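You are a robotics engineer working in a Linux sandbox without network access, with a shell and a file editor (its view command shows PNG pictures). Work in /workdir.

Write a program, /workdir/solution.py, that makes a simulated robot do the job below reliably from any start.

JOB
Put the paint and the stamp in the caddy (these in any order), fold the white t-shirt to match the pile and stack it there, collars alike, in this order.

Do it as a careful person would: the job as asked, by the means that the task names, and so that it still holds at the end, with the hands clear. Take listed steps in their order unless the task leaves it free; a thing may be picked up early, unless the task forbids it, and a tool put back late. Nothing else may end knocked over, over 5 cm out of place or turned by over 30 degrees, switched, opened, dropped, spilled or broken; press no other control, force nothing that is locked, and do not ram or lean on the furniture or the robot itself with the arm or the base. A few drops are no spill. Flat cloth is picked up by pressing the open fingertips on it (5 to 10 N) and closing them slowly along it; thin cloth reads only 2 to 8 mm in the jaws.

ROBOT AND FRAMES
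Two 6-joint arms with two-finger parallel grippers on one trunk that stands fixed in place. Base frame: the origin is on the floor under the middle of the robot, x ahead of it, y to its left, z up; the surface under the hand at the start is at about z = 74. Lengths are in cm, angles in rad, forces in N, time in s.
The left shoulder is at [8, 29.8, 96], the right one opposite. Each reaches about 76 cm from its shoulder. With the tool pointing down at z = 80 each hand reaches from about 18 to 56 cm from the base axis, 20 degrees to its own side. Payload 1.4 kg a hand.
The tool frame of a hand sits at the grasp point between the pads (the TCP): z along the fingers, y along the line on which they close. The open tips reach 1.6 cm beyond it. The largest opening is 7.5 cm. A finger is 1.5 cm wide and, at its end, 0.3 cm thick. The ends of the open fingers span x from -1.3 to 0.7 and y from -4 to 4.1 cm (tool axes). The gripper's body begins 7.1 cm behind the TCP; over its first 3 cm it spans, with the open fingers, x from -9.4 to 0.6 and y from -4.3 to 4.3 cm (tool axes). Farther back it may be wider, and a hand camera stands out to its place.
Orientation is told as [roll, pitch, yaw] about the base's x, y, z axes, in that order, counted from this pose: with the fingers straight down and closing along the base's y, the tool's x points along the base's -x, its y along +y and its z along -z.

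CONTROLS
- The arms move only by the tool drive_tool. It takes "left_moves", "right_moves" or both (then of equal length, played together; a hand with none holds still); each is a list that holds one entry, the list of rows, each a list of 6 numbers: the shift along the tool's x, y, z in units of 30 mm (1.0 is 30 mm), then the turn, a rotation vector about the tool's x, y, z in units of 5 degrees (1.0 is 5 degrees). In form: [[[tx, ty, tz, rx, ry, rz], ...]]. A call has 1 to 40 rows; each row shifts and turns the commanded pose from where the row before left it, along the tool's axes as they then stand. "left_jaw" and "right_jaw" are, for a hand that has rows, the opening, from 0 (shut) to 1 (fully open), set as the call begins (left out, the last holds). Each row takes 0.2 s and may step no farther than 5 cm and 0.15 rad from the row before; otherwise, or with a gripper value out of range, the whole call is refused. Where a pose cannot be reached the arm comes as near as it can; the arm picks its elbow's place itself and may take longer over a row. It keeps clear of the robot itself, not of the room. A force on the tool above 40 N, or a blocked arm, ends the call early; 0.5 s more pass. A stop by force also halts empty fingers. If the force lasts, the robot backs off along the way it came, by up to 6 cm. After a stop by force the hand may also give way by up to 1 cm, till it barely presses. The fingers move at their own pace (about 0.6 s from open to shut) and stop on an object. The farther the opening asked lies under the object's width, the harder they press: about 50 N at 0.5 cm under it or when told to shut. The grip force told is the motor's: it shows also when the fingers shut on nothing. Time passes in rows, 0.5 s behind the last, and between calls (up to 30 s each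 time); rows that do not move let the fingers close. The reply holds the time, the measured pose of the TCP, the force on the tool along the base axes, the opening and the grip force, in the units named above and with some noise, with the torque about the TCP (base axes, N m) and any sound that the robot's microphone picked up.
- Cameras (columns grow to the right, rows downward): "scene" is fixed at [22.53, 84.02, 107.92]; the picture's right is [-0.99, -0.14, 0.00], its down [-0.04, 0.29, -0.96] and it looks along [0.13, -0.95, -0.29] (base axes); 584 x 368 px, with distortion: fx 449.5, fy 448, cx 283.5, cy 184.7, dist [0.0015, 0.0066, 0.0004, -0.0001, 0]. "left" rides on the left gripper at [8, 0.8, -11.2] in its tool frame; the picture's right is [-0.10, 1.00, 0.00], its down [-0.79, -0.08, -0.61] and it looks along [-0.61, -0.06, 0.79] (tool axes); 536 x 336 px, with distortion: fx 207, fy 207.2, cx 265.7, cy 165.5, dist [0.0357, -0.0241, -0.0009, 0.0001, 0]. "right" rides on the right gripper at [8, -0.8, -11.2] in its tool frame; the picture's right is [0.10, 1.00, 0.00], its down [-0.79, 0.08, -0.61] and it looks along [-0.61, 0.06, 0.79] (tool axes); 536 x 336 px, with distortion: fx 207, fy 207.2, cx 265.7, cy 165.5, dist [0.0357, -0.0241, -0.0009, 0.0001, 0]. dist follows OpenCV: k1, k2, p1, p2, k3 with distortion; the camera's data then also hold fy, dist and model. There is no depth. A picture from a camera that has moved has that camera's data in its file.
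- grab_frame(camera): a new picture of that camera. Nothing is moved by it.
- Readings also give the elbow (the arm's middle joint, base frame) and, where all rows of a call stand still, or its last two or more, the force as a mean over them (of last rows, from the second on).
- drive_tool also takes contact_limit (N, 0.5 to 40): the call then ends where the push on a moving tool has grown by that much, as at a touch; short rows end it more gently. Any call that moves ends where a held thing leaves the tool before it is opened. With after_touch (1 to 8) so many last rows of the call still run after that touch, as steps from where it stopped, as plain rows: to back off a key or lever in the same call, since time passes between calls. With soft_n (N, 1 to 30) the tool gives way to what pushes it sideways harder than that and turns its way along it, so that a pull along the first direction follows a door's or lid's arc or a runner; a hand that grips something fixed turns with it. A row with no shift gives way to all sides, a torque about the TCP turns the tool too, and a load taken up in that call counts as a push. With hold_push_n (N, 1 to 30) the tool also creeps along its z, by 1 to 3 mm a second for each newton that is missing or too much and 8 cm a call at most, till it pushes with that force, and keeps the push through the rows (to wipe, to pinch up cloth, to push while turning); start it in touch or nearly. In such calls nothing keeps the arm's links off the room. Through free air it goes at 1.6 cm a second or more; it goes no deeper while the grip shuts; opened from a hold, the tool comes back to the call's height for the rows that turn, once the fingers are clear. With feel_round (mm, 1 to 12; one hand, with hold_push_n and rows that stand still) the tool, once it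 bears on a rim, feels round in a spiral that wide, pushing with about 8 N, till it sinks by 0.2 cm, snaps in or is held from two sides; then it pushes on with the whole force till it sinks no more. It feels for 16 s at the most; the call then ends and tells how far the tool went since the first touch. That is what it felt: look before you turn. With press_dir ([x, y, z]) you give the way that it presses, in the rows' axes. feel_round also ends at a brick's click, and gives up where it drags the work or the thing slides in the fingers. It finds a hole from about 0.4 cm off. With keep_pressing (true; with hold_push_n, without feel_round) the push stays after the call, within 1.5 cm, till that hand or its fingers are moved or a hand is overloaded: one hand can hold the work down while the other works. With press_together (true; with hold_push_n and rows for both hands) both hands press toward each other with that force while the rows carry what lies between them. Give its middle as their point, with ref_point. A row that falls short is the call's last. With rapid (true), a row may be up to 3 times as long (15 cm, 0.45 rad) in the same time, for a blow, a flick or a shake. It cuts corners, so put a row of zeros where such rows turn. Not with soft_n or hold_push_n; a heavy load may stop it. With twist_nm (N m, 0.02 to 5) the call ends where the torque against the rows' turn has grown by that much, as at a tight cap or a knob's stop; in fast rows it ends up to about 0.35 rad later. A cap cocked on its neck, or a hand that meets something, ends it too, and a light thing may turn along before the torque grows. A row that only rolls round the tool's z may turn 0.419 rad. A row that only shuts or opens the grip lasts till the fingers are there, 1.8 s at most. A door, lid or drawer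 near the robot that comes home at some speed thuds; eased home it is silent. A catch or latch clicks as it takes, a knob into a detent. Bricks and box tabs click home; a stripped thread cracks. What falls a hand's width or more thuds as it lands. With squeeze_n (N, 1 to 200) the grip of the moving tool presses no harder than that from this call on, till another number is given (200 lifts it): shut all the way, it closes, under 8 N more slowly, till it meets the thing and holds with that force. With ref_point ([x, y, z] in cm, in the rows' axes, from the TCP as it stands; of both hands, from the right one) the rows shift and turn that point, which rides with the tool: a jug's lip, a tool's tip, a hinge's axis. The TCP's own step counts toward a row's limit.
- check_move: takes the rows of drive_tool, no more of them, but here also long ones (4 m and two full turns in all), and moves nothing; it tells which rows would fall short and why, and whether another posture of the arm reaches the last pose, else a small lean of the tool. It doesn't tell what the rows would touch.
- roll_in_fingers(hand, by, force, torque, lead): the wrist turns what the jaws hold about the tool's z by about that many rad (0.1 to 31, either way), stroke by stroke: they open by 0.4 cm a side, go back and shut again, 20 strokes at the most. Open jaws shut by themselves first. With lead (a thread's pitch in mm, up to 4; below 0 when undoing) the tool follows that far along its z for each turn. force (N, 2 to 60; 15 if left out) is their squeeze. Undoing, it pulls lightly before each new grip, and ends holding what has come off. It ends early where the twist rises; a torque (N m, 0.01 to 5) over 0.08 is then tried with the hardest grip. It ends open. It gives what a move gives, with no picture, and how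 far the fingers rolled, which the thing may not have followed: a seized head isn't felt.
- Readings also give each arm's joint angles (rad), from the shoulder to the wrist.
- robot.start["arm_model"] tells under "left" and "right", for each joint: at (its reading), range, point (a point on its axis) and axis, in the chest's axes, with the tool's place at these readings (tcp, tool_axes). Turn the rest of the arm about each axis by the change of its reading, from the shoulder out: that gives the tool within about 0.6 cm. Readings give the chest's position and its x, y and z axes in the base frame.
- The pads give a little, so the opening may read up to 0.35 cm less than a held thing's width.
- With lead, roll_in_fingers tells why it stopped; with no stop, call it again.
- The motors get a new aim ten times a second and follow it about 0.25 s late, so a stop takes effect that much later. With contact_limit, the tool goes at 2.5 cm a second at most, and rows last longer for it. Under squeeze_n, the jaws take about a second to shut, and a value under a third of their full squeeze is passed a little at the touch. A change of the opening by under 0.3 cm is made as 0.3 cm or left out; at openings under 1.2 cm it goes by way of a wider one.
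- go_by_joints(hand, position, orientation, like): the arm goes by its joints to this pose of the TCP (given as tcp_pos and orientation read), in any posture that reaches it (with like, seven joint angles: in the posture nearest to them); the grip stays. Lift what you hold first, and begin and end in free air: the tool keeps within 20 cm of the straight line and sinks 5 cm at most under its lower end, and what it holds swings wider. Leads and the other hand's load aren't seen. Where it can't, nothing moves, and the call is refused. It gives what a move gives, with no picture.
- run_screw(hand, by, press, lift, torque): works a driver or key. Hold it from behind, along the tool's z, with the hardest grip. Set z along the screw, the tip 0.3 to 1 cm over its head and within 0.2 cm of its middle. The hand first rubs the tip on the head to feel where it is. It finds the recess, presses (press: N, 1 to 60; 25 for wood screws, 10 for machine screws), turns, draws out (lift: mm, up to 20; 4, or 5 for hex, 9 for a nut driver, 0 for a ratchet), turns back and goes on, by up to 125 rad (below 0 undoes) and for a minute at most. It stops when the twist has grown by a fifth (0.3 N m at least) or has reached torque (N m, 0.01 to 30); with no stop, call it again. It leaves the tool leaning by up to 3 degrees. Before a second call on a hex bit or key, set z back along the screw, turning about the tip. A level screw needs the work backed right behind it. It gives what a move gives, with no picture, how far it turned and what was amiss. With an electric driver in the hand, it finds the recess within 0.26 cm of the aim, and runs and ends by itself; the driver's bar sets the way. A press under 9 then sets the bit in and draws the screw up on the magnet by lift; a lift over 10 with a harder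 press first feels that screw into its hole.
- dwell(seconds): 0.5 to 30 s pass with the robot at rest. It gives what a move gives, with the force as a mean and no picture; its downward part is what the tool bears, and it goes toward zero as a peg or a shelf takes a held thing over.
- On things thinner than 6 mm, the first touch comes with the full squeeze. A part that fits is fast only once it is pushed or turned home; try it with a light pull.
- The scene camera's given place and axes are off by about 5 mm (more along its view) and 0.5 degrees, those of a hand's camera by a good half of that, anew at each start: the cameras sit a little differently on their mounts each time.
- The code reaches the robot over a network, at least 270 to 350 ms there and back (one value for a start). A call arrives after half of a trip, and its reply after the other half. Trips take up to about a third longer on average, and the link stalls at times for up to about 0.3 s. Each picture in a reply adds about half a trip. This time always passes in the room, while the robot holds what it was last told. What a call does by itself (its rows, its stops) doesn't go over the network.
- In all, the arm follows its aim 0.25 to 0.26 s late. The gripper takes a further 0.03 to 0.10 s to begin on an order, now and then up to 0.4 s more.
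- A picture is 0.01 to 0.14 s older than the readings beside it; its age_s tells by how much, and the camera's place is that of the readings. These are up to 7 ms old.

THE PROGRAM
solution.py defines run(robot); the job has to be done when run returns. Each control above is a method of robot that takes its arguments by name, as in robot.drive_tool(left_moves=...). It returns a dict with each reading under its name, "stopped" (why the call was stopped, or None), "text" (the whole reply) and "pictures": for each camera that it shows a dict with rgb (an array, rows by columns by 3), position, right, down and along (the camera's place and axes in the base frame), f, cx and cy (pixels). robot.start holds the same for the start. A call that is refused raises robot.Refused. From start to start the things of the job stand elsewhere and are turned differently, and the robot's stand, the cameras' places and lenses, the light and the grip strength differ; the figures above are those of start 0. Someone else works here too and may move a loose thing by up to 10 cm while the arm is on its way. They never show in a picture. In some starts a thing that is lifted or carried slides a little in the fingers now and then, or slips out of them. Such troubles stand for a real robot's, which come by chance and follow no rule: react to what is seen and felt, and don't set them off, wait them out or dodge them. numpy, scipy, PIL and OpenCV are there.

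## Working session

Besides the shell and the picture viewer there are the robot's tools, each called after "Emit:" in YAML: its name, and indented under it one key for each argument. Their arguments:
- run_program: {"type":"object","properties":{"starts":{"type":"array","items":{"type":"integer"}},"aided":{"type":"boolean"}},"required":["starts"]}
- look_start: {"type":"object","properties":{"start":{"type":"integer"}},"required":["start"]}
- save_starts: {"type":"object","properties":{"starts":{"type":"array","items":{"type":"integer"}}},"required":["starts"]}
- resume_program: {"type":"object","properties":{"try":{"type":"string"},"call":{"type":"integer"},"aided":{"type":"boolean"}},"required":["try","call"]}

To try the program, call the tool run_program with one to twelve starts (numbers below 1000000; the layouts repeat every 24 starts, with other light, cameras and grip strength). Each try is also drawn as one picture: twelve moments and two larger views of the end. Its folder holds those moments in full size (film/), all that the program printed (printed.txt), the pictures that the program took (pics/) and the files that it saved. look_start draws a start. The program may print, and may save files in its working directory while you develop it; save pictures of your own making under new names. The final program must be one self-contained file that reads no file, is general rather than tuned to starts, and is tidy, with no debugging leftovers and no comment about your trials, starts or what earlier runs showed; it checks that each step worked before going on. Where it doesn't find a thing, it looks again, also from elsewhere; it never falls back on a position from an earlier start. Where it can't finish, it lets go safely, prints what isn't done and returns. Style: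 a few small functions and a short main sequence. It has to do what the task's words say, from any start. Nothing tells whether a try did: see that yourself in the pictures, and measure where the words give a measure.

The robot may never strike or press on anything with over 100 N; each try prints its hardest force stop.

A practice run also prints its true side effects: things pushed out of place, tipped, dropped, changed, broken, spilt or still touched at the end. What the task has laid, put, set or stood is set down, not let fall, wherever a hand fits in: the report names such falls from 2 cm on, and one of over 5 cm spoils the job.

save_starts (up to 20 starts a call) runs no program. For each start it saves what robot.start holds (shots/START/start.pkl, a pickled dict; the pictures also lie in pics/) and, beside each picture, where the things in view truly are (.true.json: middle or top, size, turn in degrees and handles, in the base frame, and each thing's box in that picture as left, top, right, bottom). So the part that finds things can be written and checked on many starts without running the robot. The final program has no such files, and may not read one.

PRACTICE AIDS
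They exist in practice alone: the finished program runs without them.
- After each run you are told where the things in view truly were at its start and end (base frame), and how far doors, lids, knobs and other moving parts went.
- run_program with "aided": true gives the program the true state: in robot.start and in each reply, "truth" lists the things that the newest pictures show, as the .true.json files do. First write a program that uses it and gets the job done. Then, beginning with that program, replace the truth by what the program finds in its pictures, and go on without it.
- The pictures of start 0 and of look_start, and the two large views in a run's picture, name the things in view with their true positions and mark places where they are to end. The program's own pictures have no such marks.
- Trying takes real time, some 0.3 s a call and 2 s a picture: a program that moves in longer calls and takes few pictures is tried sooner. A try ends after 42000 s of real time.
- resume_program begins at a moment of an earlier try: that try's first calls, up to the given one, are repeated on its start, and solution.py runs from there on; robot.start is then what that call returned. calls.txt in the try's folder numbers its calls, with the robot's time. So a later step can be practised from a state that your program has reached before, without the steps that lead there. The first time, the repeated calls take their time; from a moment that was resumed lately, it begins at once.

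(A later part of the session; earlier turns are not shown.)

View /workdir/dev/v1.png

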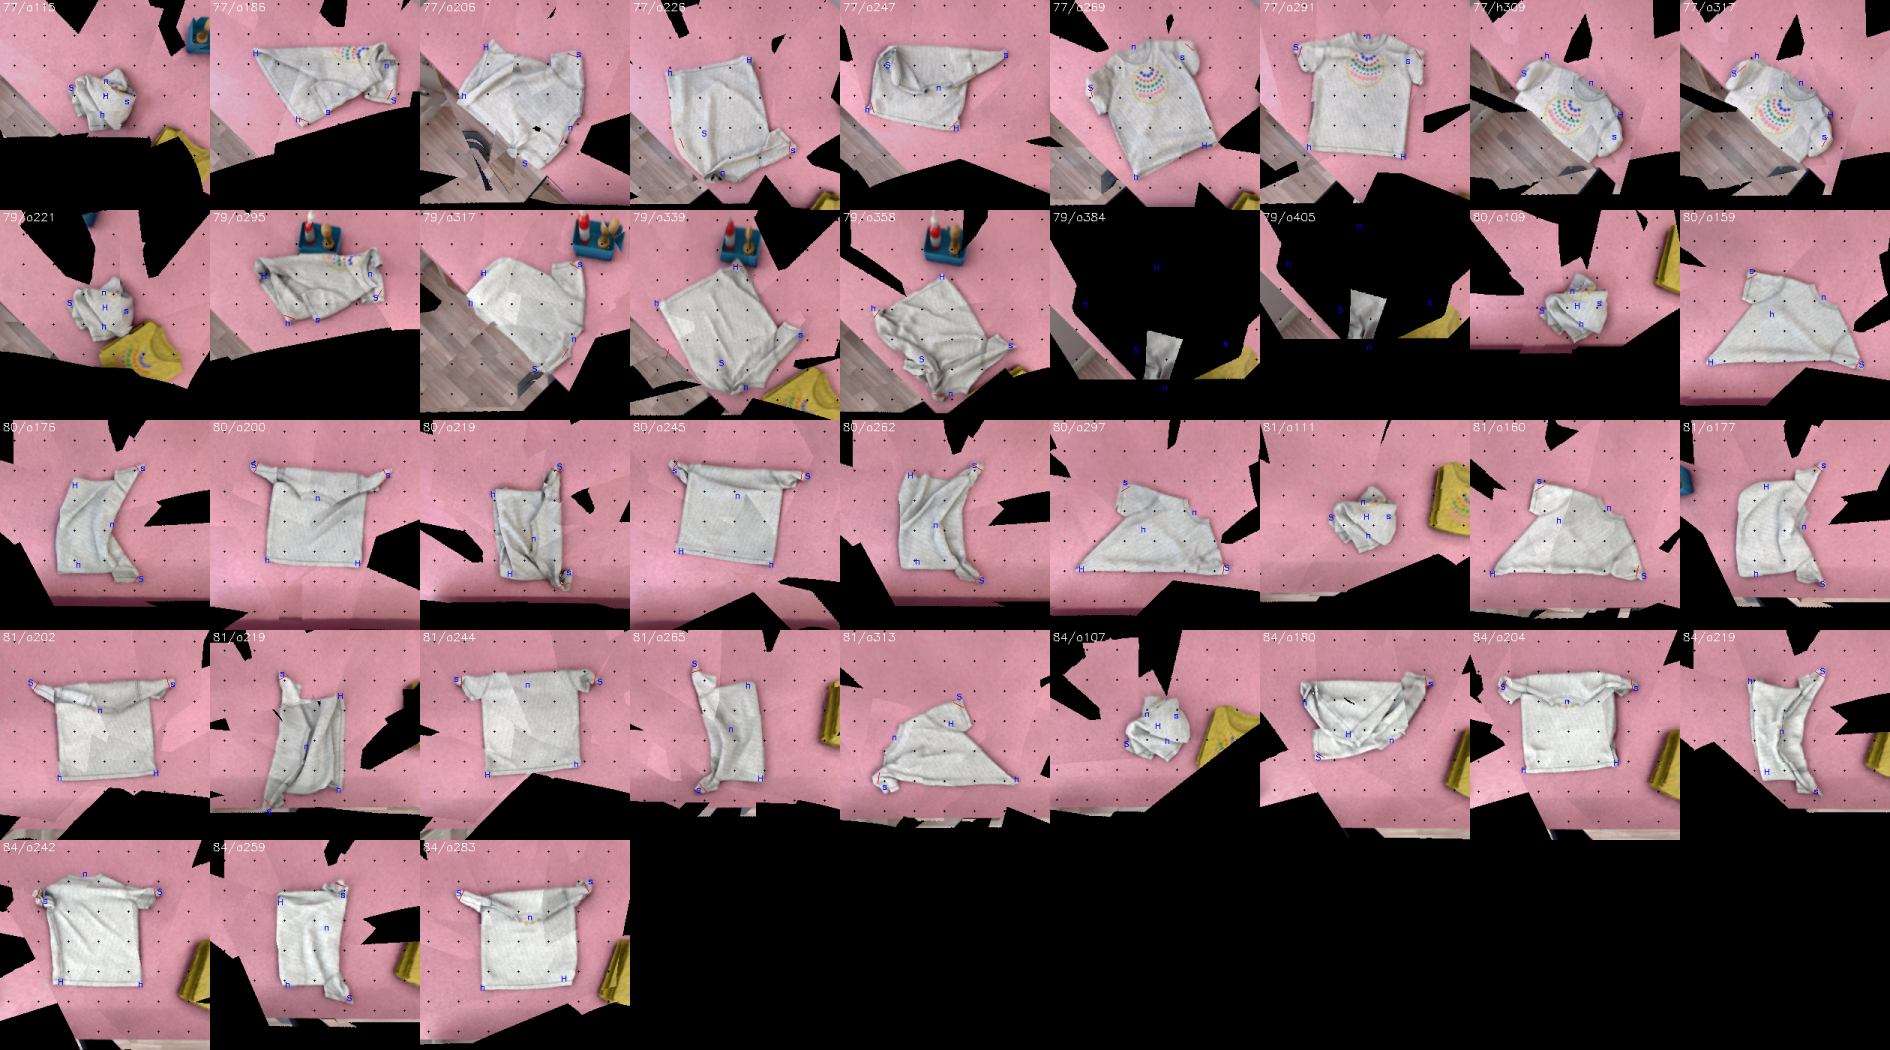

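View /workdir/dev/v.png

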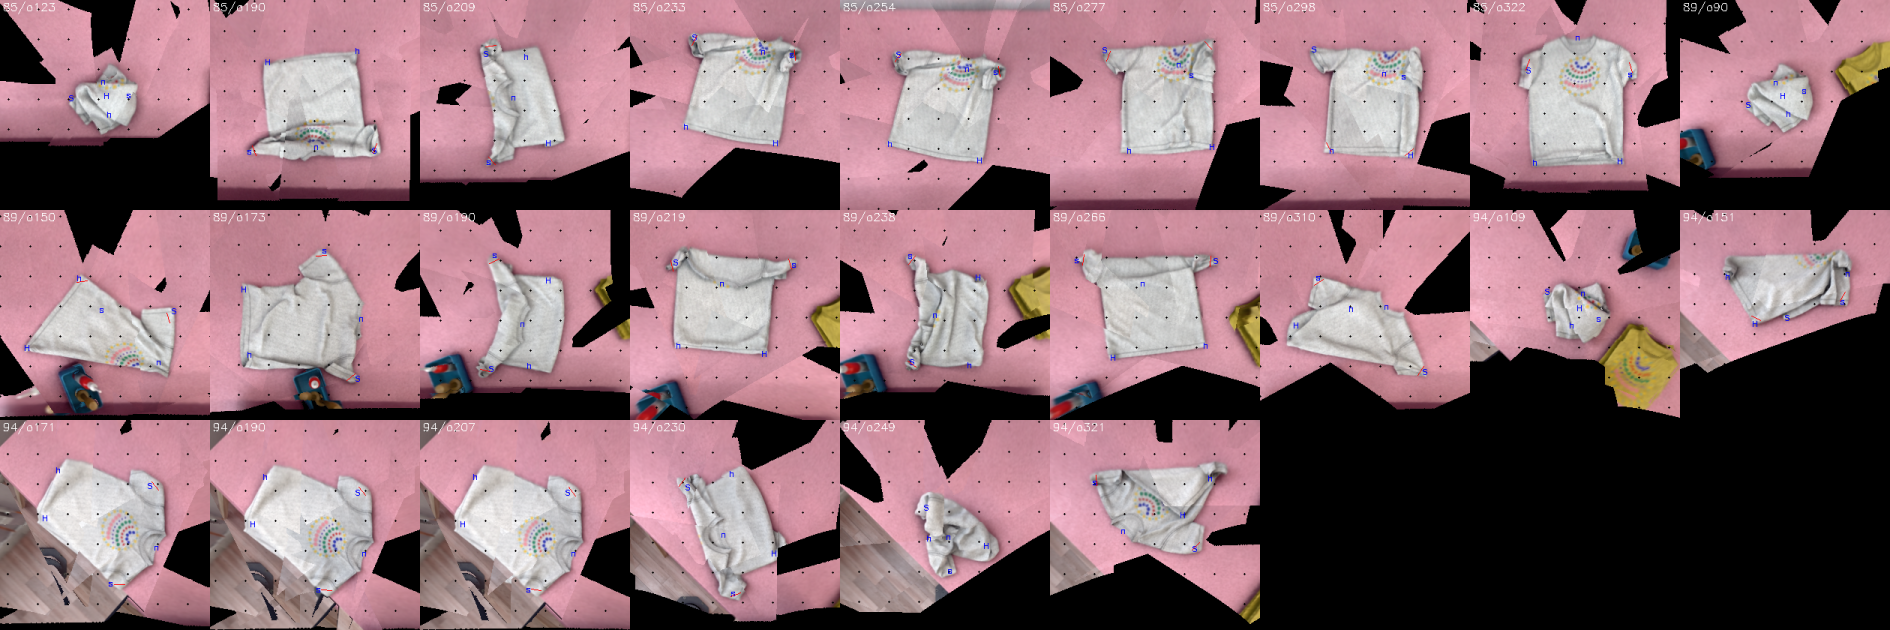

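```bash
cd /workdir; grep -h -E "^(HALVED|TRUTH h|PACKET|TRUTH k|PLAN)" runs/03[56]_start*/log.txt | cut -c1-260; cat dev/t38.py; grep -h -o -E "(out of reach|would meet|stopped)[^|]*" runs/036_start*/log.txt | sed -E 's/[0-9.]+/N/g' | sort | uniq -c | sort -rn | head -20
```

```text
PLAN side -1 held -1 collar 1 pile [ 42. -12.] crease [36. 36.] 2.617993877991494 [np.float64(2.6100748782733283), np.float64(4.513583783551837), np.float64(2.9181700785925178), np.float64(-2.052407741812158), np.int64(14), array([ 42., -12.])]
HALVED [36.53 35.39] 2.534088493285897 depths [22.14 22.83 22.9 ] edges [-17.26  17.27] print False area 708.3125
TRUTH h210 [[64.2, 38.1, 74.6], [50.0, 15.7, 74.2], [32.2, 13.5, 74.2], [52.9, 42.3, 79.1]] [51.3, 28.8, 74.6] 0.54 79.5 area 708.3125 {}
PLAN side -1 held -1 collar 1 pile [ 42. -12.] crease [36. 36.] 2.617993877991494 [np.float64(2.6100748782733283), np.float64(4.513583783551837), np.float64(2.9181700785925178), np.float64(-2.052407741812158), np.int64(14), array([ 42., -12.])]
HALVED [35.43 38.69] 2.511058745862056 depths [22.23 22.68 22.64] edges [-17.84  17.41] print [-5.89  2.24] area 758.4375
TRUTH h328 [[62.0, 37.1, 74.2], [45.4, 16.2, 74.9], [39.3, 17.5, 77.2], [55.3, 47.4, 74.3]] [49.9, 25.8, 74.6] 0.52 77.4 area 758.4375 {}
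PACKET [-12.48   8.61  -8.28   7.97] size [21.1  16.25] out [1.88 0.78 0.02 0.15] print [-4.56  0.63] area 284.75 fill 0.8305102811536687 pile [ 41.72 -13.04] 0.24319240978367412
TRUTH k356 [[41.3, -22.8, 78.2], [32.9, -19.0, 78.4], [41.9, -14.1, 79.6], [42.0, -17.2, 78.2]] [51.6, -14.3, 78.3] 0.24 84.4 area 284.75 {}
PLAN side -1 held -1 collar 1 pile [ 44. -10.] crease [36. 36.] 2.617993877991494 [np.float64(5.461971774180562), np.float64(4.097722420250548), np.float64(4.2292857376815185), np.float64(-2.052407741812158), np.int64(14), array([ 44., -10.])]
HALVED [37.48 35.41] 2.6516211428254772 depths [18.95 19.67 20.64] edges [-16.75  17.13] print [-7.21  1.08] area 700.375
TRUTH h346 [[61.7, 40.2, 74.2], [44.1, 14.4, 75.1], [39.0, 15.9, 74.1], [55.7, 44.9, 74.2]] [55.2, 25.1, 74.2] 0.48 77.4 area 700.375 {}
PLAN side -1 held -1 collar 1 pile [ 44. -10.] crease [36. 36.] 2.617993877991494 [np.float64(5.461971774180562), np.float64(4.097722420250548), np.float64(4.2292857376815185), np.float64(-2.052407741812158), np.int64(14), array([ 44., -10.])]
HALVED [37.61 35.68] 2.665505437587516 depths [19.61 19.58 19.88] edges [-16.21  17.  ] print False area 642.0
TRUTH h450 [[61.9, 41.3, 74.2], [45.6, 13.1, 74.4], [38.1, 14.9, 74.6], [57.1, 46.5, 74.5]] [55.6, 26.2, 74.2] 0.49 77.6 area 642.0 {}
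PLAN side -1 held -1 collar 1 pile [ 44. -12.] crease [24. 20.] 3.141592653589793 [np.float64(3.354430290286359), np.float64(4.423561842019083), np.float64(3.613223430592039), np.float64(-0.03447427974775863), np.int64(14), array([ 44., -12.])]
HALVED [23.27 19.72] 3.1552532083476157 depths [23.09 23.49 23.15] edges [-17.    17.01] print [-5.94 -0.35] area 809.125
TRUTH h299 [[46.0, 35.7, 74.2], [44.9, 5.9, 75.6], [31.5, -0.3, 74.2], [34.9, 38.4, 74.1]] [42.2, 20.6, 74.6] 0.55 78.2 area 809.125 {}
PACKET [-8.57 10.53 -9.2   9.73] size [19.09 18.93] out [0.39 0.31 0.04 0.1 ] print [-1.62 -0.94] area 344.0 fill 0.951815546039802 pile [ 43.4  -12.82] 0.36010533357726293
TRUTH k327 [[50.3, -12.4, 78.3], [53.4, -10.7, 78.3], [41.1, -12.8, 80.8], [42.4, -15.0, 78.2]] [53.0, -10.3, 79.3] 0.26 83.3 area 344.0 {}
PLAN side 1 held -1 collar 1 pile [ 38. -16.] crease [44. -2.] 4.537856055185257 [np.float64(5.018376525408697), np.float64(1.4655408668337913), np.float64(4.090482645509961), np.float64(-0.892545740482305), np.int64(0), array([ 38., -16.])]
HALVED [45.37 -5.58] 4.397425471173481 depths [17.77 21.35 23.68] edges [-9.28 11.75] print [-6.98  2.25] area 511.8125
TRUTH h218 [[47.8, 2.5, 75.2], [61.2, 14.7, 74.4], [57.3, 5.9, 76.5], [43.4, 1.2, 74.1]] [47.9, 13.9, 75.3] 0.35 80.3 area 511.8125 {}
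PLAN side -1 held -1 collar -1 pile [40. -6.] crease [32. 34.] 2.617993877991494 [np.float64(5.130393593069805), np.float64(2.8284105479474775), np.float64(2.6794687558603547), np.float64(0.5784592628479004), np.int64(1), array([40., -6.])]
HALVED [33.17 34.06] 2.5578559933907914 depths [18.94 19.67 20.96] edges [-15.45  17.55] print [-6.88  0.23] area 684.1875
TRUTH h314 [[52.9, 41.2, 75.2], [42.8, 11.5, 74.2], [33.2, 15.7, 74.1], [52.1, 42.5, 74.1]] [49.4, 22.2, 74.4] 0.47 77.5 area 684.1875 {}
PLAN side 1 held -1 collar 1 pile [ 38. -14.] crease [48.  2.] 4.71238898038469 [np.float64(4.577287839814705), np.float64(2.0154850497743624), np.float64(3.907758310124837), np.float64(-1.7826198895889434), np.int64(0), array([ 38., -14.])]
HALVED [48.72  1.07] 4.758457509329513 depths [14.25 20.7  20.89] edges [-13.82  14.  ] print [-6.78 -2.97] area 499.6875
TRUTH h241 [[45.8, 16.9, 75.3], [63.3, 20.8, 75.3], [65.0, 11.5, 74.1], [43.9, 10.1, 76.1]] [46.9, 21.0, 76.0] 0.34 77.7 area 499.6875 {}
PLAN side -1 held -1 collar 1 pile [ 38. -14.] crease [26. 22.] 3.141592653589793 [np.float64(4.577287839814705), np.float64(2.0154850497743624), np.float64(2.72976760934666), np.float64(-1.1395626961541305), np.int64(14), array([ 38., -14.])]
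HALVED [25.93 21.72] 3.1577201710309777 depths [20.93 20.83 21.21] edges [-17.01  17.01] print [-7.47  0.5 ] area 752.0625
TRUTH h344 [[43.8, 38.9, 74.2], [48.2, 8.2, 74.7], [38.4, 4.6, 74.1], [39.5, 40.4, 74.1]] [47.4, 20.1, 74.4] 0.51 77.3 area 752.0625 {}
PACKET [-11.06  10.22  -9.21   9.84] size [21.29 19.05] out [0.76 0.49 0.02 0.33] print [-2.64 -1.57] area 393.5625 fill 0.9704010865036933 pile [ 37.09 -13.58] 6.0501010902175105
TRUTH k374 [[38.6, -16.2, 78.3], [43.7, -18.9, 78.3], [35.7, -14.4, 79.0], [34.7, -15.0, 78.2]] [46.8, -18.5, 78.6] 0.28 83.0 area 393.5625 {}
PLAN side -1 held -1 collar 1 pile [ 40. -12.] crease [36. 36.] 2.617993877991494 [np.float64(3.7489773509532176), np.float64(4.6872939334428665), np.float64(3.401646882107392), np.float64(-2.052407741812158), np.int64(14), array([ 40., -12.])]
HALVED [37.19 34.57] 2.5645986450728717 depths [18.83 18.97 19.87] edges [-17.16  17.03] print [-6.8  -0.31] area 691.1875
TRUTH h290 [[60.1, 41.2, 74.2], [47.2, 12.9, 75.2], [35.4, 16.8, 74.1], [57.5, 44.7, 74.1]] [53.2, 23.1, 74.3] 0.47 77.4 area 691.1875 {}
PLAN side 1 held -1 collar 1 pile [ 36. -18.] crease [42. -2.] 4.537856055185257 [np.float64(3.4413484271148587), np.float64(0.3810528150432386), np.float64(3.6676036235351024), np.float64(-0.8902191908753343), np.int64(15), array([ 36., -18.])]
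HALVED [42.51 -1.09] 4.497709155172548 depths [20.19 20.11 20.33] edges [-19.85  17.27] print False area 703.375
TRUTH h265 [[30.1, 22.0, 74.2], [60.9, 15.9, 74.2], [62.5, 1.1, 74.1], [25.4, 9.3, 74.4]] [47.7, 16.0, 74.6] 0.52 77.3 area 703.375 {}
PLAN side -1 held -1 collar -1 pile [ 38. -12.] crease [34. 30.] 2.617993877991494 [np.float64(2.315580406218357), np.float64(2.751957074514843), np.float64(1.3562556203577674), np.float64(2.7112265169776464), np.int64(14), array([ 38., -12.])]
HALVED [34.52 30.34] 2.5512855554300935 depths [21.88 22.66 22.6 ] edges [-17.82  17.82] print False area 727.5625
TRUTH h375 [[62.4, 32.8, 74.2], [46.3, 7.2, 74.4], [31.2, 12.4, 74.1], [51.8, 44.1, 74.4]] [49.1, 20.1, 75.7] 0.56 77.7 area 727.5625 {}
PLAN side 1 held -1 collar 1 pile [ 38. -14.] crease [48.  2.] 4.71238898038469 [np.float64(4.937576281992459), np.float64(3.580715202014048), np.float64(3.4867826699887923), np.float64(-1.7826198895889434), np.int64(0), array([ 38., -14.])]
HALVED [48.15  1.57] 4.667137822594481 depths [23.66 23.72 23.27] edges [-16.51  16.51] print [-6.41 -0.79] area 795.9375
TRUTH h332 [[34.1, 25.0, 74.2], [63.6, 22.8, 74.2], [62.5, 13.1, 76.8], [30.6, 16.2, 75.7]] [49.0, 20.2, 74.6] 0.53 77.2 area 795.9375 {}
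PACKET [-10.08  10.98  -6.92  10.11] size [21.06 17.03] out [1.79 0.19 0.41 0.36] print [-3.85  0.62] area 350.5625 fill 0.9774598903141697 pile [ 37.44 -14.88] 6.166165436017094
TRUTH k360 [[45.4, -15.3, 78.3], [46.0, -14.3, 78.6], [34.3, -15.7, 79.4], [33.8, -15.8, 78.2]] [46.1, -15.8, 79.1] 0.26 83.9 area 350.5625 {}
PLAN side -1 held -1 collar 1 pile [ 38. -14.] crease [26. 22.] 3.141592653589793 [np.float64(4.838395504695705), np.float64(3.5594658819871796), np.float64(2.724712291484173), np.float64(-1.1395626961541305), np.int64(14), array([ 38., -14.])]
HALVED [25.5  22.02] 3.191768749556811 depths [21.1  21.05 21.45] edges [-16.42  16.42] print [-7.65  0.28] area 740.4375
TRUTH h517 [[43.5, 38.5, 75.1], [47.3, 8.1, 74.2], [36.6, 5.1, 74.1], [37.3, 39.4, 74.1]] [47.0, 21.4, 74.5] 0.5 77.1 area 740.4375 {}
PACKET [-13.55   9.94  -8.05   9.4 ] size [23.49 17.46] out [0.23 0.07 0.39 0.8 ] print [-2.61 -1.21] area 399.875 fill 0.975025042202311 pile [ 37.28 -14.41] 6.187473570098474
TRUTH k547 [[29.2, -16.1, 78.3], [29.5, -14.5, 78.8], [34.6, -13.4, 79.0], [36.0, -17.2, 78.3]] [47.8, -17.7, 78.3] 0.28 83.4 area 399.875 {}
PLAN side -1 held -1 collar 1 pile [ 42. -14.] crease [26. 20.] 3.141592653589793 [np.float64(3.5188508825507663), np.float64(3.5552717140984313), np.float64(2.763123895332483), np.float64(-0.4468814387698119), np.int64(14), array([ 42., -14.])]
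HALVED [26.09 20.3 ] 3.115766587002759 depths [22.   21.18 21.59] edges [-16.52  16.52] print [-7.87  0.58] area 780.3125
TRUTH h318 [[48.1, 33.9, 74.2], [43.8, 5.6, 74.2], [39.4, 0.1, 74.1], [35.6, 37.2, 74.1]] [47.7, 20.5, 74.4] 0.51 78.1 area 780.3125 {}
PACKET [-13.98   9.43  -9.34   9.63] size [23.41 18.97] out [1.49 0.49 0.38 0.07] print [-2.17 -1.63] area 413.875 fill 0.932010136388217 pile [ 41.6  -14.64] 0.4510457037064718
TRUTH k350 [[38.6, -21.6, 78.3], [31.3, -19.0, 75.8], [43.5, -10.0, 78.7], [39.4, -16.6, 78.2]] [51.3, -10.8, 78.3] 0.3 83.8 area 413.875 {}
PLAN side 1 held -1 collar 1 pile [ 42. -14.] crease [28. 20.] 3.141592653589793 [  5.7   2.2   2.7   7.  200. ]
PLAN side 1 held -1 collar -1 pile [ 38. -38.] crease [36.  6.] 2.443460952792061 [ 4.7  5.3  3.3 10.  38. ]
HALVED [37.3   6.79] 2.3597632828049315 depths [19.76 18.75 17.62 15.77] width 35.70866505092293 print [-6.34  0.82] area 678.75
TRUTH h273 [[59.2, 10.4, 74.8], [40.3, -14.3, 74.9], [32.6, -12.0, 74.1], [56.4, 11.7, 75.0]] [52.0, -6.4, 74.2] 0.49 77.2 area 678.75 {}
PLAN side 1 held -1 collar -1 pile [ 38. -38.] crease [36.  6.] 2.443460952792061 [ 4.7  5.5  3.3 10.  42. ]
HALVED [37.    6.46] 2.362992822189828 depths [20.79 21.41 18.8  17.56] width 34.47186077420764 print [-7.81  0.3 ] area 740.75
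TRUTH h324 [[58.6, 7.8, 74.3], [39.9, -14.9, 74.2], [34.4, -15.0, 74.1], [57.6, 10.7, 74.1]] [53.7, -7.4, 74.2] 0.51 76.8 area 740.75 {}
PACKET [-12.3   10.97  -9.     8.43] size [23.27 17.43] out [0.69 0.34 0.37 0.07] print [-3.16  0.8 ] area 386.5625 fill 0.9528817810950797 pile [ 37.35 -37.99] 5.268149140314687
TRUTH k352 [[37.0, -42.5, 78.4], [38.1, -47.1, 78.5], [41.9, -43.1, 78.5], [32.9, -40.4, 78.3]] [45.6, -45.4, 78.3] 0.27 82.3 area 386.5625 {}
PLAN side 1 held -1 collar 1 pile [ 42. -16.] crease [26. 20.] 3.141592653589793 [  3.5   2.2   4.1   4.  272. ]
HALVED [25.55 17.58] 3.164855097403368 depths [20.55 21.62 16.4  19.02] width 37.28062730312223 print [-7.38 -1.85] area 777.3125
TRUTH h222 [[44.0, 36.6, 74.2], [47.2, 6.1, 74.2], [36.1, 1.5, 74.1], [37.3, 38.9, 74.1]] [46.9, 18.7, 74.7] 0.52 77.6 area 777.3125 {}
PLAN side 1 held -1 collar 1 pile [ 42. -16.] crease [26. 20.] 3.141592653589793 [  3.5   2.2   4.1   4.  281. ]
HALVED [25.14 17.16] 3.1263838908447057 depths [20.48 20.51 20.07 20.16] width 36.76856209030152 print [-6.06 -1.39] area 737.0625
TRUTH h267 [[46.1, 34.5, 74.2], [45.7, 3.4, 74.3], [28.7, 1.0, 76.3], [39.1, 38.1, 74.4]] [33.5, 17.9, 74.6] 0.5 78.7 area 737.0625 {}
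PLAN side 1 held -1 collar -1 pile [ 54. -26.] crease [36.  6.] 2.443460952792061 [  6.9   5.4   0.9 102.   58. ]
HALVED [37.74  6.74] 2.3561943908655225 depths [19.8  18.03 19.09 15.38] width 35.88566923301045 print [-6.22  1.07] area 680.5
TRUTH h309 [[60.8, 8.2, 74.2], [41.0, -16.2, 75.0], [33.6, -14.3, 74.1], [54.7, 16.0, 74.1]] [51.8, -6.5, 74.2] 0.49 77.5 area 680.5 {}
PLAN side 1 held -1 collar 1 pile [ 36. -16.] crease [28. 18.] 3.141592653589793 [  5.1   1.2   3.2   0.  177. ]
from core import *
import glob,sys
T=[]
for f in sorted(glob.glob('/workdir/runs/035*/h*.pkl')):
    rig,views,t=load(f); sight=Sight(rig,views,rig.shirt,1.0); N=named(t)
    L=[l for l in open(f.rsplit('/',1)[0]+'/log.txt') if l.startswith(('HALVED','TRUTH h'))]
    k=[i for i,l in enumerate(L) if l.startswith('TRUTH '+f.split('/')[-1][:-4]+' ')][0]; w=L[k-1].replace('[',' ').replace(']',' ').split()
    site=Site([float(w[1]),float(w[2])],float(w[3])); e=sight.emblem()
    ex=[round(-sight.extent(site,b)[0],1) for b in (-15,-14,-13,-11,-8,0,8,11,13,14,15)]
    print(f[-20:-4],np.array(ex),'print',e is not None and site.local(e),{k:tuple(np.round(site.local(p),1).tolist()) for k,p in N.items() if k in 'hHn'})
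    g=Grid((-28,-26),(4,26),0.14); g.xy=site(g.xy[...,:1],g.xy[...,1:]); hues,seen=from_above(views,g,0.8); im=show(hues,seen)
    cv2.putText(im,f[-14:-4],(3,14),0,.5,(0,0,255)); T.append(im)
T+=[T[0]*0]*(-len(T)%4)
cv2.imwrite('v.png',np.vstack([np.hstack(T[i:i+4]) for i in range(0,len(T),4)]))
     58 out of reach, approached as far as the arm can: row N (row N: the arm would meet the robot's body; short by N cm and N rad)
     20 out of reach, approached as far as the arm can: row N (row N: the arm can't take that pose from this posture; short by N cm and N rad)
      7 out of reach, approached as far as the arm can: row N (row N: the arm would meet the other arm; short by N cm and N rad)
      7 out of reach, approached as far as the arm can: row N (row N: the arm is stretched; short by N cm and N rad)
      3 out of reach, approached as far as the arm can: row N (row N: joint N at its end (N is at the shoulder); short by N cm and N rad)
      1 stopped in row N (right hand): the arm was blocked; the commanded pose is now the measured one
      1 out of reach, approached as far as the arm can: row N (row N: the arm would meet the other arm; short by N cm and N rad) right hand out of reach, approached as far as the arm can: row N (row N: the arm would meet the other arm; short by N cm and N rad)
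```

```bash
cd /workdir; grep -E "out of reach|would meet|MISSED|blocked|force" runs/036_start*/log.txt | sed -E 's/F\[[^]]*\]//g; s/runs.036_start//; s/.log.txt//' | cut -c1-330 | head -90
```

```text
73:#89 t=164.6 w=236 done/make_room/slide_caddy/move | l [57.05 53.68 87.37]  o2.64 g0.0 left hand out of reach, approached as far as the arm can: row 7 (row 7: the arm can't take that pose from this posture; short by 0.7 cm and 0.0 rad)
73:#142 t=260.3 w=1773 lve/open_out/lay_by_diagonal/let_go/move | l [ 53.39  23.74 104.43]  o3.5 g0.1 left hand out of reach, approached as far as the arm can: row 4 (row 4: joint 4 at its end (1 is at the shoulder); short by 0.5 cm and 0.0 rad)
73:#238 t=476.8 w=4464 halve/fold_in_half/pinch/press_on/travel | l [63.13 16.94 83.89]  o3.56 g0.1 | r [ 58.79 -15.72  79.37]  o3.56 g0.0 left hand out of reach, approached as far as the arm can: row 18 (row 18: the arm can't take that pose from this posture; short by 1.2 cm and 0.035 rad)
73:MISSED the left hand fell short
73:#240 t=478.8 w=4467 __exit__/recovering/put_down/let_go/move | l [63.53 16.98 85.71]  o3.56 g0.0 left hand out of reach, approached as far as the arm can: row 1 (row 1: the arm can't take that pose from this posture; short by 0.7 cm and 0.017 rad)
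73:#351 t=711.2 w=6567 done/return_caddy/slide_caddy/travel | l [54.12 52.62 87.11]  o2.61 g0.1 | r [ 25.67 -43.81 100.  ]  o3.5 g0.0 left hand out of reach, approached as far as the arm can: row 8 (row 8: the arm can't take that pose from this posture; short by 1.0 cm and 0.07 rad)
73:#352 t=712.2 w=6568 one/return_caddy/slide_caddy/settle/move | l [55.91 53.64 88.6 ]  o2.61 g0.1 left hand out of reach, approached as far as the arm can: row 1 (row 1: the arm can't take that pose from this posture; short by 1.2 cm and 0.052 rad)
73:#353 t=713.2 w=6569 one/return_caddy/slide_caddy/settle/move | l [55.51 53.56 87.65]  o2.61 g0.0 left hand out of reach, approached as far as the arm can: row 1 (row 1: the arm can't take that pose from this posture; short by 0.8 cm and 0.035 rad)
75:#155 t=299.6 w=1906 n_out/lay_by_diagonal/spread/let_go/move | l [62.09  2.58 82.73]  o3.54 g0.0 | r [ 61.37 -42.81  82.56]  o3.51 g0.0 left hand out of reach, approached as far as the arm can: row 3 (row 3: the arm is stretched; short by 1.0 cm and 0.0 rad)
76:#121 t=245.8 w=976 diagonal/take_tail/pinch/press_on/travel | l [ 39.72 -15.06  87.46]  o3.49 g0.2 left hand out of reach, approached as far as the arm can: row 4 (row 4: the arm would meet the other arm; short by 0.3 cm and 0.017 rad)
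76:MISSED the left hand fell short
76:#257 t=574.0 w=5801 halve/fold_in_half/lift_line/sweep/move | l [57.5  15.18 99.58]  o0.37 g10.8 | r [ 60.55 -14.11 100.92]  o0.45 g7.8 stops so far: 1 stopped in row 9 (right hand): the arm was blocked; the commanded pose is now the measured one
77:#192 t=400.7 w=3608 lay_by_corners/spread/lay/sweep/move | l [ 71.97  -6.33 114.18]  o0.24 g51.3 | r [ 54.01 -31.09 115.73]  o0.24 g51.2 left hand out of reach, approached as far as the arm can: row 20 (row 20: the arm is stretched; short by 0.6 cm and 0.035 rad)
77:#193 t=402.0 w=3628 lay_by_corners/spread/lay/sweep/move | l [ 72.17  -5.93 114.31]  o0.24 g51.4 | r [ 53.73 -31.18 116.89]  o0.24 g51.4 left hand out of reach, approached as far as the arm can: row 1 (row 1: the arm is stretched; short by 1.9 cm and 0.087 rad)
79:#115 t=210.9 w=322 done/make_room/slide_caddy/settle/move | r [ 63.81 -29.11  88.34]  o2.57 g0.2 right hand out of reach, approached as far as the arm can: row 1 (row 1: the arm can't take that pose from this posture; short by 0.5 cm and 0.0 rad)
79:#116 t=211.9 w=324 done/make_room/slide_caddy/settle/move | r [ 62.74 -29.    86.31]  o2.57 g0.1 right hand out of reach, approached as far as the arm can: row 1 (row 1: the arm can't take that pose from this posture; short by 0.5 cm and 0.035 rad)
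79:#117 t=213.1 w=327 done/make_room/slide_caddy/move | r [ 62.71 -29.07  84.48]  o2.57 g0.0 right hand out of reach, approached as far as the arm can: row 2 (row 2: the arm can't take that pose from this posture; short by 1.2 cm and 0.017 rad)
79:#139 t=253.8 w=408 done/make_room/slide_caddy/settle/move | r [ 63.33 -29.04  86.62]  o2.61 g0.0 right hand out of reach, approached as far as the arm can: row 1 (row 1: the arm can't take that pose from this posture; short by 0.4 cm and 0.0 rad)
79:#140 t=254.9 w=410 done/make_room/slide_caddy/settle/move | r [ 63.12 -29.03  87.2 ]  o2.61 g0.0 right hand out of reach, approached as far as the arm can: row 1 (row 1: the arm can't take that pose from this posture; short by 0.6 cm and 0.017 rad)
79:#141 t=256.2 w=413 done/make_room/slide_caddy/move | r [ 63.05 -29.06  86.3 ]  o2.61 g0.1 right hand out of reach, approached as far as the arm can: row 2 (row 2: the arm can't take that pose from this posture; short by 1.4 cm and 0.017 rad)
79:#163 t=297.3 w=507 done/make_room/slide_caddy/settle/move | r [ 63.15 -28.99  86.99]  o2.65 g0.0 right hand out of reach, approached as far as the arm can: row 1 (row 1: the arm can't take that pose from this posture; short by 0.5 cm and 0.0 rad)
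79:#164 t=298.3 w=508 done/make_room/slide_caddy/settle/move | r [ 63.15 -29.02  87.02]  o2.65 g0.0 right hand out of reach, approached as far as the arm can: row 1 (row 1: the arm can't take that pose from this posture; short by 0.4 cm and 0.0 rad)
79:#165 t=299.6 w=510 done/make_room/slide_caddy/move | r [ 63.1  -29.03  85.7 ]  o2.65 g0.1 right hand out of reach, approached as far as the arm can: row 2 (row 2: the arm can't take that pose from this posture; short by 1.3 cm and 0.017 rad)
79:#188 t=341.5 w=565 done/make_room/slide_caddy/settle/move | r [ 63.77 -29.26  87.82]  o2.61 g0.0 right hand out of reach, approached as far as the arm can: row 1 (row 1: the arm can't take that pose from this posture; short by 0.4 cm and 0.035 rad)
79:#189 t=342.8 w=566 done/make_room/slide_caddy/move | r [ 63.54 -29.04  85.7 ]  o2.61 g0.0 right hand out of reach, approached as far as the arm can: row 2 (row 2: the arm can't take that pose from this posture; short by 0.4 cm and 0.017 rad)
79:#214 t=386.4 w=628 done/put_down/let_go/move | r [ 59.1  -28.93  97.37]  o3.51 g0.0 right hand out of reach, approached as far as the arm can: row 3 (row 3: the arm can't take that pose from this posture; short by 1.1 cm and 0.0 rad)
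79:#301 t=572.4 w=4490 lay_by_corners/spread/lay/sweep/move | l [ 69.73  -8.54 112.96]  o0.27 g46.5 | r [ 53.99 -34.1  115.24]  o0.23 g51.8 left hand out of reach, approached as far as the arm can: row 17 (row 17: the arm is stretched; short by 1.6 cm and 0.105 rad)
79:#302 t=573.5 w=4510 lay_by_corners/spread/lay/sweep/move | l [ 69.9   -8.42 113.13]  o0.27 g46.7 | r [ 53.93 -33.83 115.57]  o0.23 g51.9 left hand out of reach, approached as far as the arm can: row 1 (row 1: the arm is stretched; short by 2.0 cm and 0.122 rad)
79:#364 t=719.0 w=6272 lay_by_corners/spread/lay/sweep/move | l [46.85 -4.12 81.22]  o0.31 g46.6 | r [ 21.06 -26.43  81.18]  o0.39 g52.2 right hand out of reach, approached as far as the arm can: row 2 (row 2: the arm would meet the robot's body; short by 1.2 cm and 0.052 rad)
79:MISSED the left hand fell short
79:#369 t=728.4 w=6462 __exit__/recovering/put_down/let_go/move | r [ 20.87 -26.44  81.19]  o3.47 g0.0 right hand out of reach, approached as far as the arm can: row 1 (row 1: the arm would meet the robot's body; short by 2.1 cm and 0.0 rad)
79:#370 t=729.5 w=6464 _out/__exit__/recovering/put_down/travel | r [ 20.75 -26.45  81.29]  o3.47 g0.1 right hand out of reach, approached as far as the arm can: row 1 (row 1: the arm would meet the robot's body; short by 3.0 cm and 0.0 rad)
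79:#371 t=730.5 w=6465 lve/open_out/find_shirt/see_shirt/travel | l [ 25.38  43.6  100.15]  o3.55 g0.1 | r [ 20.77 -26.48  81.3 ]  o7.49 g0.0 right hand out of reach, approached as far as the arm can: row 1 (row 1: the arm would meet the robot's body; short by 3.1 cm and 0.0 rad)
79:#373 t=732.2 w=6469 lve/open_out/find_shirt/see_shirt/travel | l [ 25.53  43.73 100.05]  o3.55 g0.0 | r [ 20.77 -26.48  81.3 ]  o7.49 g0.0 right hand out of reach, approached as far as the arm can: row 1 (row 1: the arm would meet the robot's body; short by 3.2 cm and 0.0 rad)
79:#375 t=733.8 w=6472 lve/open_out/find_shirt/see_shirt/travel | l [ 25.64  43.69 100.03]  o3.55 g0.1 | r [ 20.77 -26.5   81.3 ]  o7.49 g0.1 right hand out of reach, approached as far as the arm can: row 1 (row 1: the arm would meet the robot's body; short by 3.1 cm and 0.0 rad)
79:#377 t=735.4 w=6474 lve/open_out/find_shirt/see_shirt/travel | l [ 25.63  43.78 100.02]  o3.55 g0.1 | r [ 20.77 -26.5   81.3 ]  o7.49 g0.0 right hand out of reach, approached as far as the arm can: row 1 (row 1: the arm would meet the robot's body; short by 3.1 cm and 0.0 rad)
79:#379 t=737.1 w=6477 lve/open_out/find_shirt/see_shirt/travel | l [25.66 43.85 99.91]  o3.55 g0.1 | r [ 20.77 -26.5   81.3 ]  o7.49 g0.1 right hand out of reach, approached as far as the arm can: row 1 (row 1: the arm would meet the robot's body; short by 3.0 cm and 0.0 rad)
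79:#381 t=738.8 w=6480 lve/open_out/find_shirt/see_shirt/travel | l [25.66 43.81 99.93]  o3.55 g0.1 | r [ 20.77 -26.5   81.3 ]  o7.49 g0.0 right hand out of reach, approached as far as the arm can: row 1 (row 1: the arm would meet the robot's body; short by 2.9 cm and 0.0 rad)
79:#383 t=740.4 w=6483 lve/open_out/find_shirt/see_shirt/travel | l [ 25.67  43.85 100.14]  o3.55 g0.1 | r [ 20.78 -26.5   81.3 ]  o7.49 g0.0 right hand out of reach, approached as far as the arm can: row 1 (row 1: the arm would meet the robot's body; short by 3.1 cm and 0.0 rad)
79:#385 t=743.3 w=6489 agonal/take_corner/pinch/press_on/travel | l [ 25.77  43.79 100.12]  o3.55 g0.0 | r [ 20.81 -26.52  81.34]  o3.47 g0.0 right hand out of reach, approached as far as the arm can: row 1 (row 1: the arm would meet the robot's body; short by 3.0 cm and 0.0 rad)
79:MISSED the right hand fell short
79:#390 t=749.6 w=6498 __exit__/recovering/put_down/let_go/move | r [ 20.8  -26.53  81.34]  o3.47 g0.1 right hand out of reach, approached as far as the arm can: row 1 (row 1: the arm would meet the robot's body; short by 1.9 cm and 0.0 rad)
79:#391 t=750.7 w=6499 _out/__exit__/recovering/put_down/travel | r [ 20.8  -26.53  81.34]  o3.47 g0.0 right hand out of reach, approached as far as the arm can: row 1 (row 1: the arm would meet the robot's body; short by 3.3 cm and 0.0 rad)
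79:#392 t=752.3 w=6502 lve/open_out/find_shirt/see_shirt/travel | l [25.64 43.78 99.88]  o3.55 g0.1 | r [ 20.79 -26.57  81.32]  o7.49 g0.1 right hand out of reach, approached as far as the arm can: row 1 (row 1: the arm would meet the robot's body; short by 3.2 cm and 0.0 rad)
79:#394 t=753.9 w=6505 lve/open_out/find_shirt/see_shirt/travel | l [25.55 43.68 99.94]  o3.55 g0.2 | r [ 20.79 -26.57  81.32]  o7.49 g0.2 right hand out of reach, approached as far as the arm can: row 1 (row 1: the arm would meet the robot's body; short by 3.0 cm and 0.0 rad)
79:#396 t=755.5 w=6508 lve/open_out/find_shirt/see_shirt/travel | l [ 25.69  43.78 100.01]  o3.55 g0.0 | r [ 20.79 -26.57  81.32]  o7.49 g0.1 right hand out of reach, approached as far as the arm can: row 1 (row 1: the arm would meet the robot's body; short by 3.2 cm and 0.0 rad)
79:#398 t=757.2 w=6512 lve/open_out/find_shirt/see_shirt/travel | l [ 25.7   43.83 100.01]  o3.55 g0.0 | r [ 20.79 -26.57  81.32]  o7.49 g0.1 right hand out of reach, approached as far as the arm can: row 1 (row 1: the arm would meet the robot's body; short by 3.0 cm and 0.0 rad)
79:#400 t=758.9 w=6514 lve/open_out/find_shirt/see_shirt/travel | l [25.73 43.77 99.99]  o3.55 g0.1 | r [ 20.78 -26.57  81.32]  o7.49 g0.0 right hand out of reach, approached as far as the arm can: row 1 (row 1: the arm would meet the robot's body; short by 3.2 cm and 0.0 rad)
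79:#402 t=760.5 w=6517 lve/open_out/find_shirt/see_shirt/travel | l [25.73 43.77 99.98]  o3.55 g0.1 | r [ 20.78 -26.57  81.32]  o7.49 g0.0 right hand out of reach, approached as far as the arm can: row 1 (row 1: the arm would meet the robot's body; short by 3.0 cm and 0.0 rad)
79:#404 t=762.2 w=6520 lve/open_out/find_shirt/see_shirt/travel | l [ 25.65  43.73 100.06]  o3.55 g0.0 | r [ 20.78 -26.57  81.32]  o7.49 g0.0 right hand out of reach, approached as far as the arm can: row 1 (row 1: the arm would meet the robot's body; short by 3.1 cm and 0.0 rad)
79:#410 t=769.5 w=6528 done/put_down/let_go/move | r [ 20.77 -26.58  81.31]  o3.47 g0.1 right hand out of reach, approached as far as the arm can: row 1 (row 1: the arm would meet the robot's body; short by 2.0 cm and 0.0 rad)
79:#411 t=770.6 w=6529 done/put_down/travel | r [ 20.77 -26.59  81.31]  o3.47 g0.0 right hand out of reach, approached as far as the arm can: row 1 (row 1: the arm would meet the robot's body; short by 2.9 cm and 0.0 rad)
79:#412 t=771.6 w=6531 rn_caddy/see_caddy/locate/look_at/travel | l [ 25.68  43.78 100.07]  o3.55 g0.0 | r [ 20.76 -26.56  81.34]  o7.49 g0.0 right hand out of reach, approached as far as the arm can: row 1 (row 1: the arm would meet the robot's body; short by 3.0 cm and 0.0 rad)
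79:#414 t=773.2 w=6534 rn_caddy/see_caddy/locate/look_at/travel | l [25.66 43.7  99.94]  o3.55 g0.0 | r [ 20.75 -26.56  81.34]  o7.49 g0.0 right hand out of reach, approached as far as the arm can: row 1 (row 1: the arm would meet the robot's body; short by 3.1 cm and 0.0 rad)
79:#416 t=775.3 w=6537 eturn_caddy/see_caddy/locate/tour/travel | l [25.61 43.72 99.95]  o7.49 g0.0 | r [ 20.75 -26.56  81.34]  o7.49 g0.0 right hand out of reach, approached as far as the arm can: row 1 (row 1: the arm would meet the robot's body; short by 3.1 cm and 0.0 rad)
79:#434 t=802.0 w=6580 eturn_caddy/see_caddy/locate/tour/travel | r [ 20.67 -26.57  81.32]  o7.49 g0.1 right hand out of reach, approached as far as the arm can: row 1 (row 1: the arm would meet the robot's body; short by 3.0 cm and 0.0 rad)
79:#436 t=803.6 w=6582 eturn_caddy/see_caddy/locate/tour/travel | r [ 20.67 -26.57  81.32]  o7.49 g0.0 right hand out of reach, approached as far as the arm can: row 1 (row 1: the arm would meet the robot's body; short by 3.0 cm and 0.0 rad)
79:#438 t=805.1 w=6585 eturn_caddy/see_caddy/locate/tour/travel | r [ 20.67 -26.57  81.32]  o7.49 g0.0 right hand out of reach, approached as far as the arm can: row 1 (row 1: the arm would meet the robot's body; short by 3.2 cm and 0.0 rad)
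79:#440 t=806.9 w=6588 eturn_caddy/see_caddy/locate/tour/travel | r [ 20.67 -26.57  81.32]  o7.49 g0.1 right hand out of reach, approached as far as the arm can: row 1 (row 1: the arm would meet the robot's body; short by 3.0 cm and 0.0 rad)
79:#442 t=808.3 w=6590 eturn_caddy/see_caddy/locate/tour/travel | r [ 20.67 -26.57  81.32]  o7.49 g0.2 right hand out of reach, approached as far as the arm can: row 1 (row 1: the arm would meet the robot's body; short by 3.1 cm and 0.0 rad)
79:#444 t=809.8 w=6593 eturn_caddy/see_caddy/locate/tour/travel | r [ 20.66 -26.57  81.32]  o7.49 g0.1 right hand out of reach, approached as far as the arm can: row 1 (row 1: the arm would meet the robot's body; short by 3.3 cm and 0.0 rad)
79:#446 t=811.4 w=6595 eturn_caddy/see_caddy/locate/tour/travel | r [ 20.66 -26.57  81.32]  o7.49 g0.0 right hand out of reach, approached as far as the arm can: row 1 (row 1: the arm would meet the robot's body; short by 3.1 cm and 0.0 rad)
79:#448 t=813.0 w=6597 eturn_caddy/see_caddy/locate/tour/travel | r [ 20.66 -26.57  81.32]  o7.49 g0.1 right hand out of reach, approached as far as the arm can: row 1 (row 1: the arm would meet the robot's body; short by 2.9 cm and 0.0 rad)
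79:#450 t=814.5 w=6599 eturn_caddy/see_caddy/locate/tour/travel | r [ 20.66 -26.58  81.32]  o7.49 g0.0 right hand out of reach, approached as far as the arm can: row 1 (row 1: the arm would meet the robot's body; short by 3.2 cm and 0.0 rad)
79:#452 t=816.1 w=6602 eturn_caddy/see_caddy/locate/tour/travel | r [ 20.66 -26.58  81.32]  o7.49 g0.0 right hand out of reach, approached as far as the arm can: row 1 (row 1: the arm would meet the robot's body; short by 2.9 cm and 0.0 rad)
79:#454 t=817.6 w=6605 eturn_caddy/see_caddy/locate/tour/travel | r [ 20.66 -26.58  81.32]  o7.49 g0.0 right hand out of reach, approached as far as the arm can: row 1 (row 1: the arm would meet the robot's body; short by 3.2 cm and 0.0 rad)
79:#456 t=819.1 w=6608 eturn_caddy/see_caddy/locate/tour/travel | r [ 20.66 -26.58  81.32]  o7.49 g0.1 right hand out of reach, approached as far as the arm can: row 1 (row 1: the arm would meet the robot's body; short by 3.0 cm and 0.0 rad)
79:#457 t=820.8 w=6611 rn_caddy/see_caddy/locate/look_at/travel | l [25.69 43.76 99.99]  o7.49 g0.2 | r [ 20.65 -26.58  81.32]  o7.49 g0.1 right hand out of reach, approached as far as the arm can: row 1 (row 1: the arm would meet the robot's body; short by 2.9 cm and 0.0 rad)
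79:#459 t=822.4 w=6613 rn_caddy/see_caddy/locate/look_at/travel | l [25.68 43.76 99.98]  o7.49 g0.0 | r [ 20.65 -26.58  81.32]  o7.49 g0.1 right hand out of reach, approached as far as the arm can: row 1 (row 1: the arm would meet the robot's body; short by 3.4 cm and 0.0 rad)
79:#461 t=824.0 w=6615 eturn_caddy/see_caddy/locate/tour/travel | l [ 25.61  43.73 100.07]  o7.49 g0.0 | r [ 20.65 -26.58  81.32]  o7.49 g0.1 right hand out of reach, approached as far as the arm can: row 1 (row 1: the arm would meet the robot's body; short by 2.9 cm and 0.0 rad)
79:#479 t=850.8 w=6653 eturn_caddy/see_caddy/locate/tour/travel | r [ 20.64 -26.58  81.32]  o7.49 g0.0 right hand out of reach, approached as far as the arm can: row 1 (row 1: the arm would meet the robot's body; short by 3.0 cm and 0.0 rad)
79:#481 t=852.3 w=6656 eturn_caddy/see_caddy/locate/tour/travel | r [ 20.64 -26.58  81.32]  o7.49 g0.0 right hand out of reach, approached as far as the arm can: row 1 (row 1: the arm would meet the robot's body; short by 3.1 cm and 0.0 rad)
79:#483 t=853.9 w=6659 eturn_caddy/see_caddy/locate/tour/travel | r [ 20.64 -26.58  81.32]  o7.49 g0.0 right hand out of reach, approached as far as the arm can: row 1 (row 1: the arm would meet the robot's body; short by 3.0 cm and 0.0 rad)
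79:#485 t=855.5 w=6661 eturn_caddy/see_caddy/locate/tour/travel | r [ 20.64 -26.58  81.32]  o7.49 g0.0 right hand out of reach, approached as far as the arm can: row 1 (row 1: the arm would meet the robot's body; short by 3.1 cm and 0.0 rad)
79:#487 t=857.1 w=6664 eturn_caddy/see_caddy/locate/tour/travel | r [ 20.64 -26.58  81.32]  o7.49 g0.0 right hand out of reach, approached as far as the arm can: row 1 (row 1: the arm would meet the robot's body; short by 3.1 cm and 0.0 rad)
79:#489 t=858.5 w=6666 eturn_caddy/see_caddy/locate/tour/travel | r [ 20.64 -26.58  81.32]  o7.49 g0.0 right hand out of reach, approached as far as the arm can: row 1 (row 1: the arm would meet the robot's body; short by 3.0 cm and 0.0 rad)
79:#491 t=860.1 w=6669 eturn_caddy/see_caddy/locate/tour/travel | r [ 20.64 -26.58  81.32]  o7.49 g0.0 right hand out of reach, approached as far as the arm can: row 1 (row 1: the arm would meet the robot's body; short by 3.1 cm and 0.0 rad)
79:#493 t=861.6 w=6672 eturn_caddy/see_caddy/locate/tour/travel | r [ 20.63 -26.58  81.32]  o7.49 g0.0 right hand out of reach, approached as far as the arm can: row 1 (row 1: the arm would meet the robot's body; short by 3.1 cm and 0.0 rad)
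79:#495 t=863.1 w=6675 eturn_caddy/see_caddy/locate/tour/travel | r [ 20.63 -26.58  81.32]  o7.49 g0.0 right hand out of reach, approached as far as the arm can: row 1 (row 1: the arm would meet the robot's body; short by 3.4 cm and 0.0 rad)
79:#497 t=864.6 w=6678 eturn_caddy/see_caddy/locate/tour/travel | r [ 20.63 -26.58  81.32]  o7.49 g0.1 right hand out of reach, approached as far as the arm can: row 1 (row 1: the arm would meet the robot's body; short by 3.2 cm and 0.0 rad)
79:#499 t=866.2 w=6680 eturn_caddy/see_caddy/locate/tour/travel | r [ 20.63 -26.58  81.32]  o7.49 g0.1 right hand out of reach, approached as far as the arm can: row 1 (row 1: the arm would meet the robot's body; short by 2.8 cm and 0.0 rad)
79:#501 t=867.7 w=6683 eturn_caddy/see_caddy/locate/tour/travel | r [ 20.63 -26.58  81.32]  o7.49 g0.0 right hand out of reach, approached as far as the arm can: row 1 (row 1: the arm would meet the robot's body; short by 3.2 cm and 0.0 rad)
79:#506 t=875.3 w=6692 done/put_down/let_go/move | r [ 20.63 -26.58  81.32]  o3.47 g0.0 right hand out of reach, approached as far as the arm can: row 1 (row 1: the arm would meet the robot's body; short by 2.0 cm and 0.0 rad)
79:#507 t=876.3 w=6693 done/put_down/travel | r [ 20.63 -26.58  81.32]  o3.47 g0.0 right hand out of reach, approached as far as the arm can: row 1 (row 1: the arm would meet the robot's body; short by 3.2 cm and 0.0 rad)
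79:#508 t=877.4 w=6694 travel | l [ 25.67  43.67 100.24]  o7.49 g0.1 | r [ 20.63 -26.58  81.32]  o7.49 g0.1 right hand out of reach, approached as far as the arm can: row 1 (row 1: the arm would meet the robot's body; short by 3.0 cm and 0.0 rad)
81:#130 t=251.6 w=1155 lve/open_out/lay_by_diagonal/let_go/move | r [ 51.86 -21.23 103.73]  o3.54 g0.0 right hand out of reach, approached as far as the arm can: row 4 (row 4: joint 4 at its end (1 is at the shoulder); short by 1.1 cm and 0.017 rad)
81:#319 t=684.7 w=6745 done/put_down/travel | r [ 49.1   -6.63 103.41]  o3.45 g0.0 right hand out of reach, approached as far as the arm can: row 1 (row 1: joint 4 at its end (1 is at the shoulder); short by 4.5 cm and 0.105 rad)
85:#234 t=514.7 w=4693 halve/fold_in_half/pinch/press_on/travel | l [61.53 11.61 80.97]  o3.6 g0.2 | r [ 56.15 -17.69  83.08]  o3.6 g0.0 left hand out of reach, approached as far as the arm can: row 19 (row 19: the arm can't take that pose from this posture; short by 1.5 cm and 0.017 rad)
85:MISSED the right hand fell short
85:#236 t=516.9 w=4697 __exit__/recovering/put_down/let_go/move | l [60.85 11.67 80.72]  o3.6 g0.1 left hand out of reach, approached as far as the arm can: row 1 (row 1: the arm can't take that pose from this posture; short by 0.9 cm and 0.0 rad)
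```

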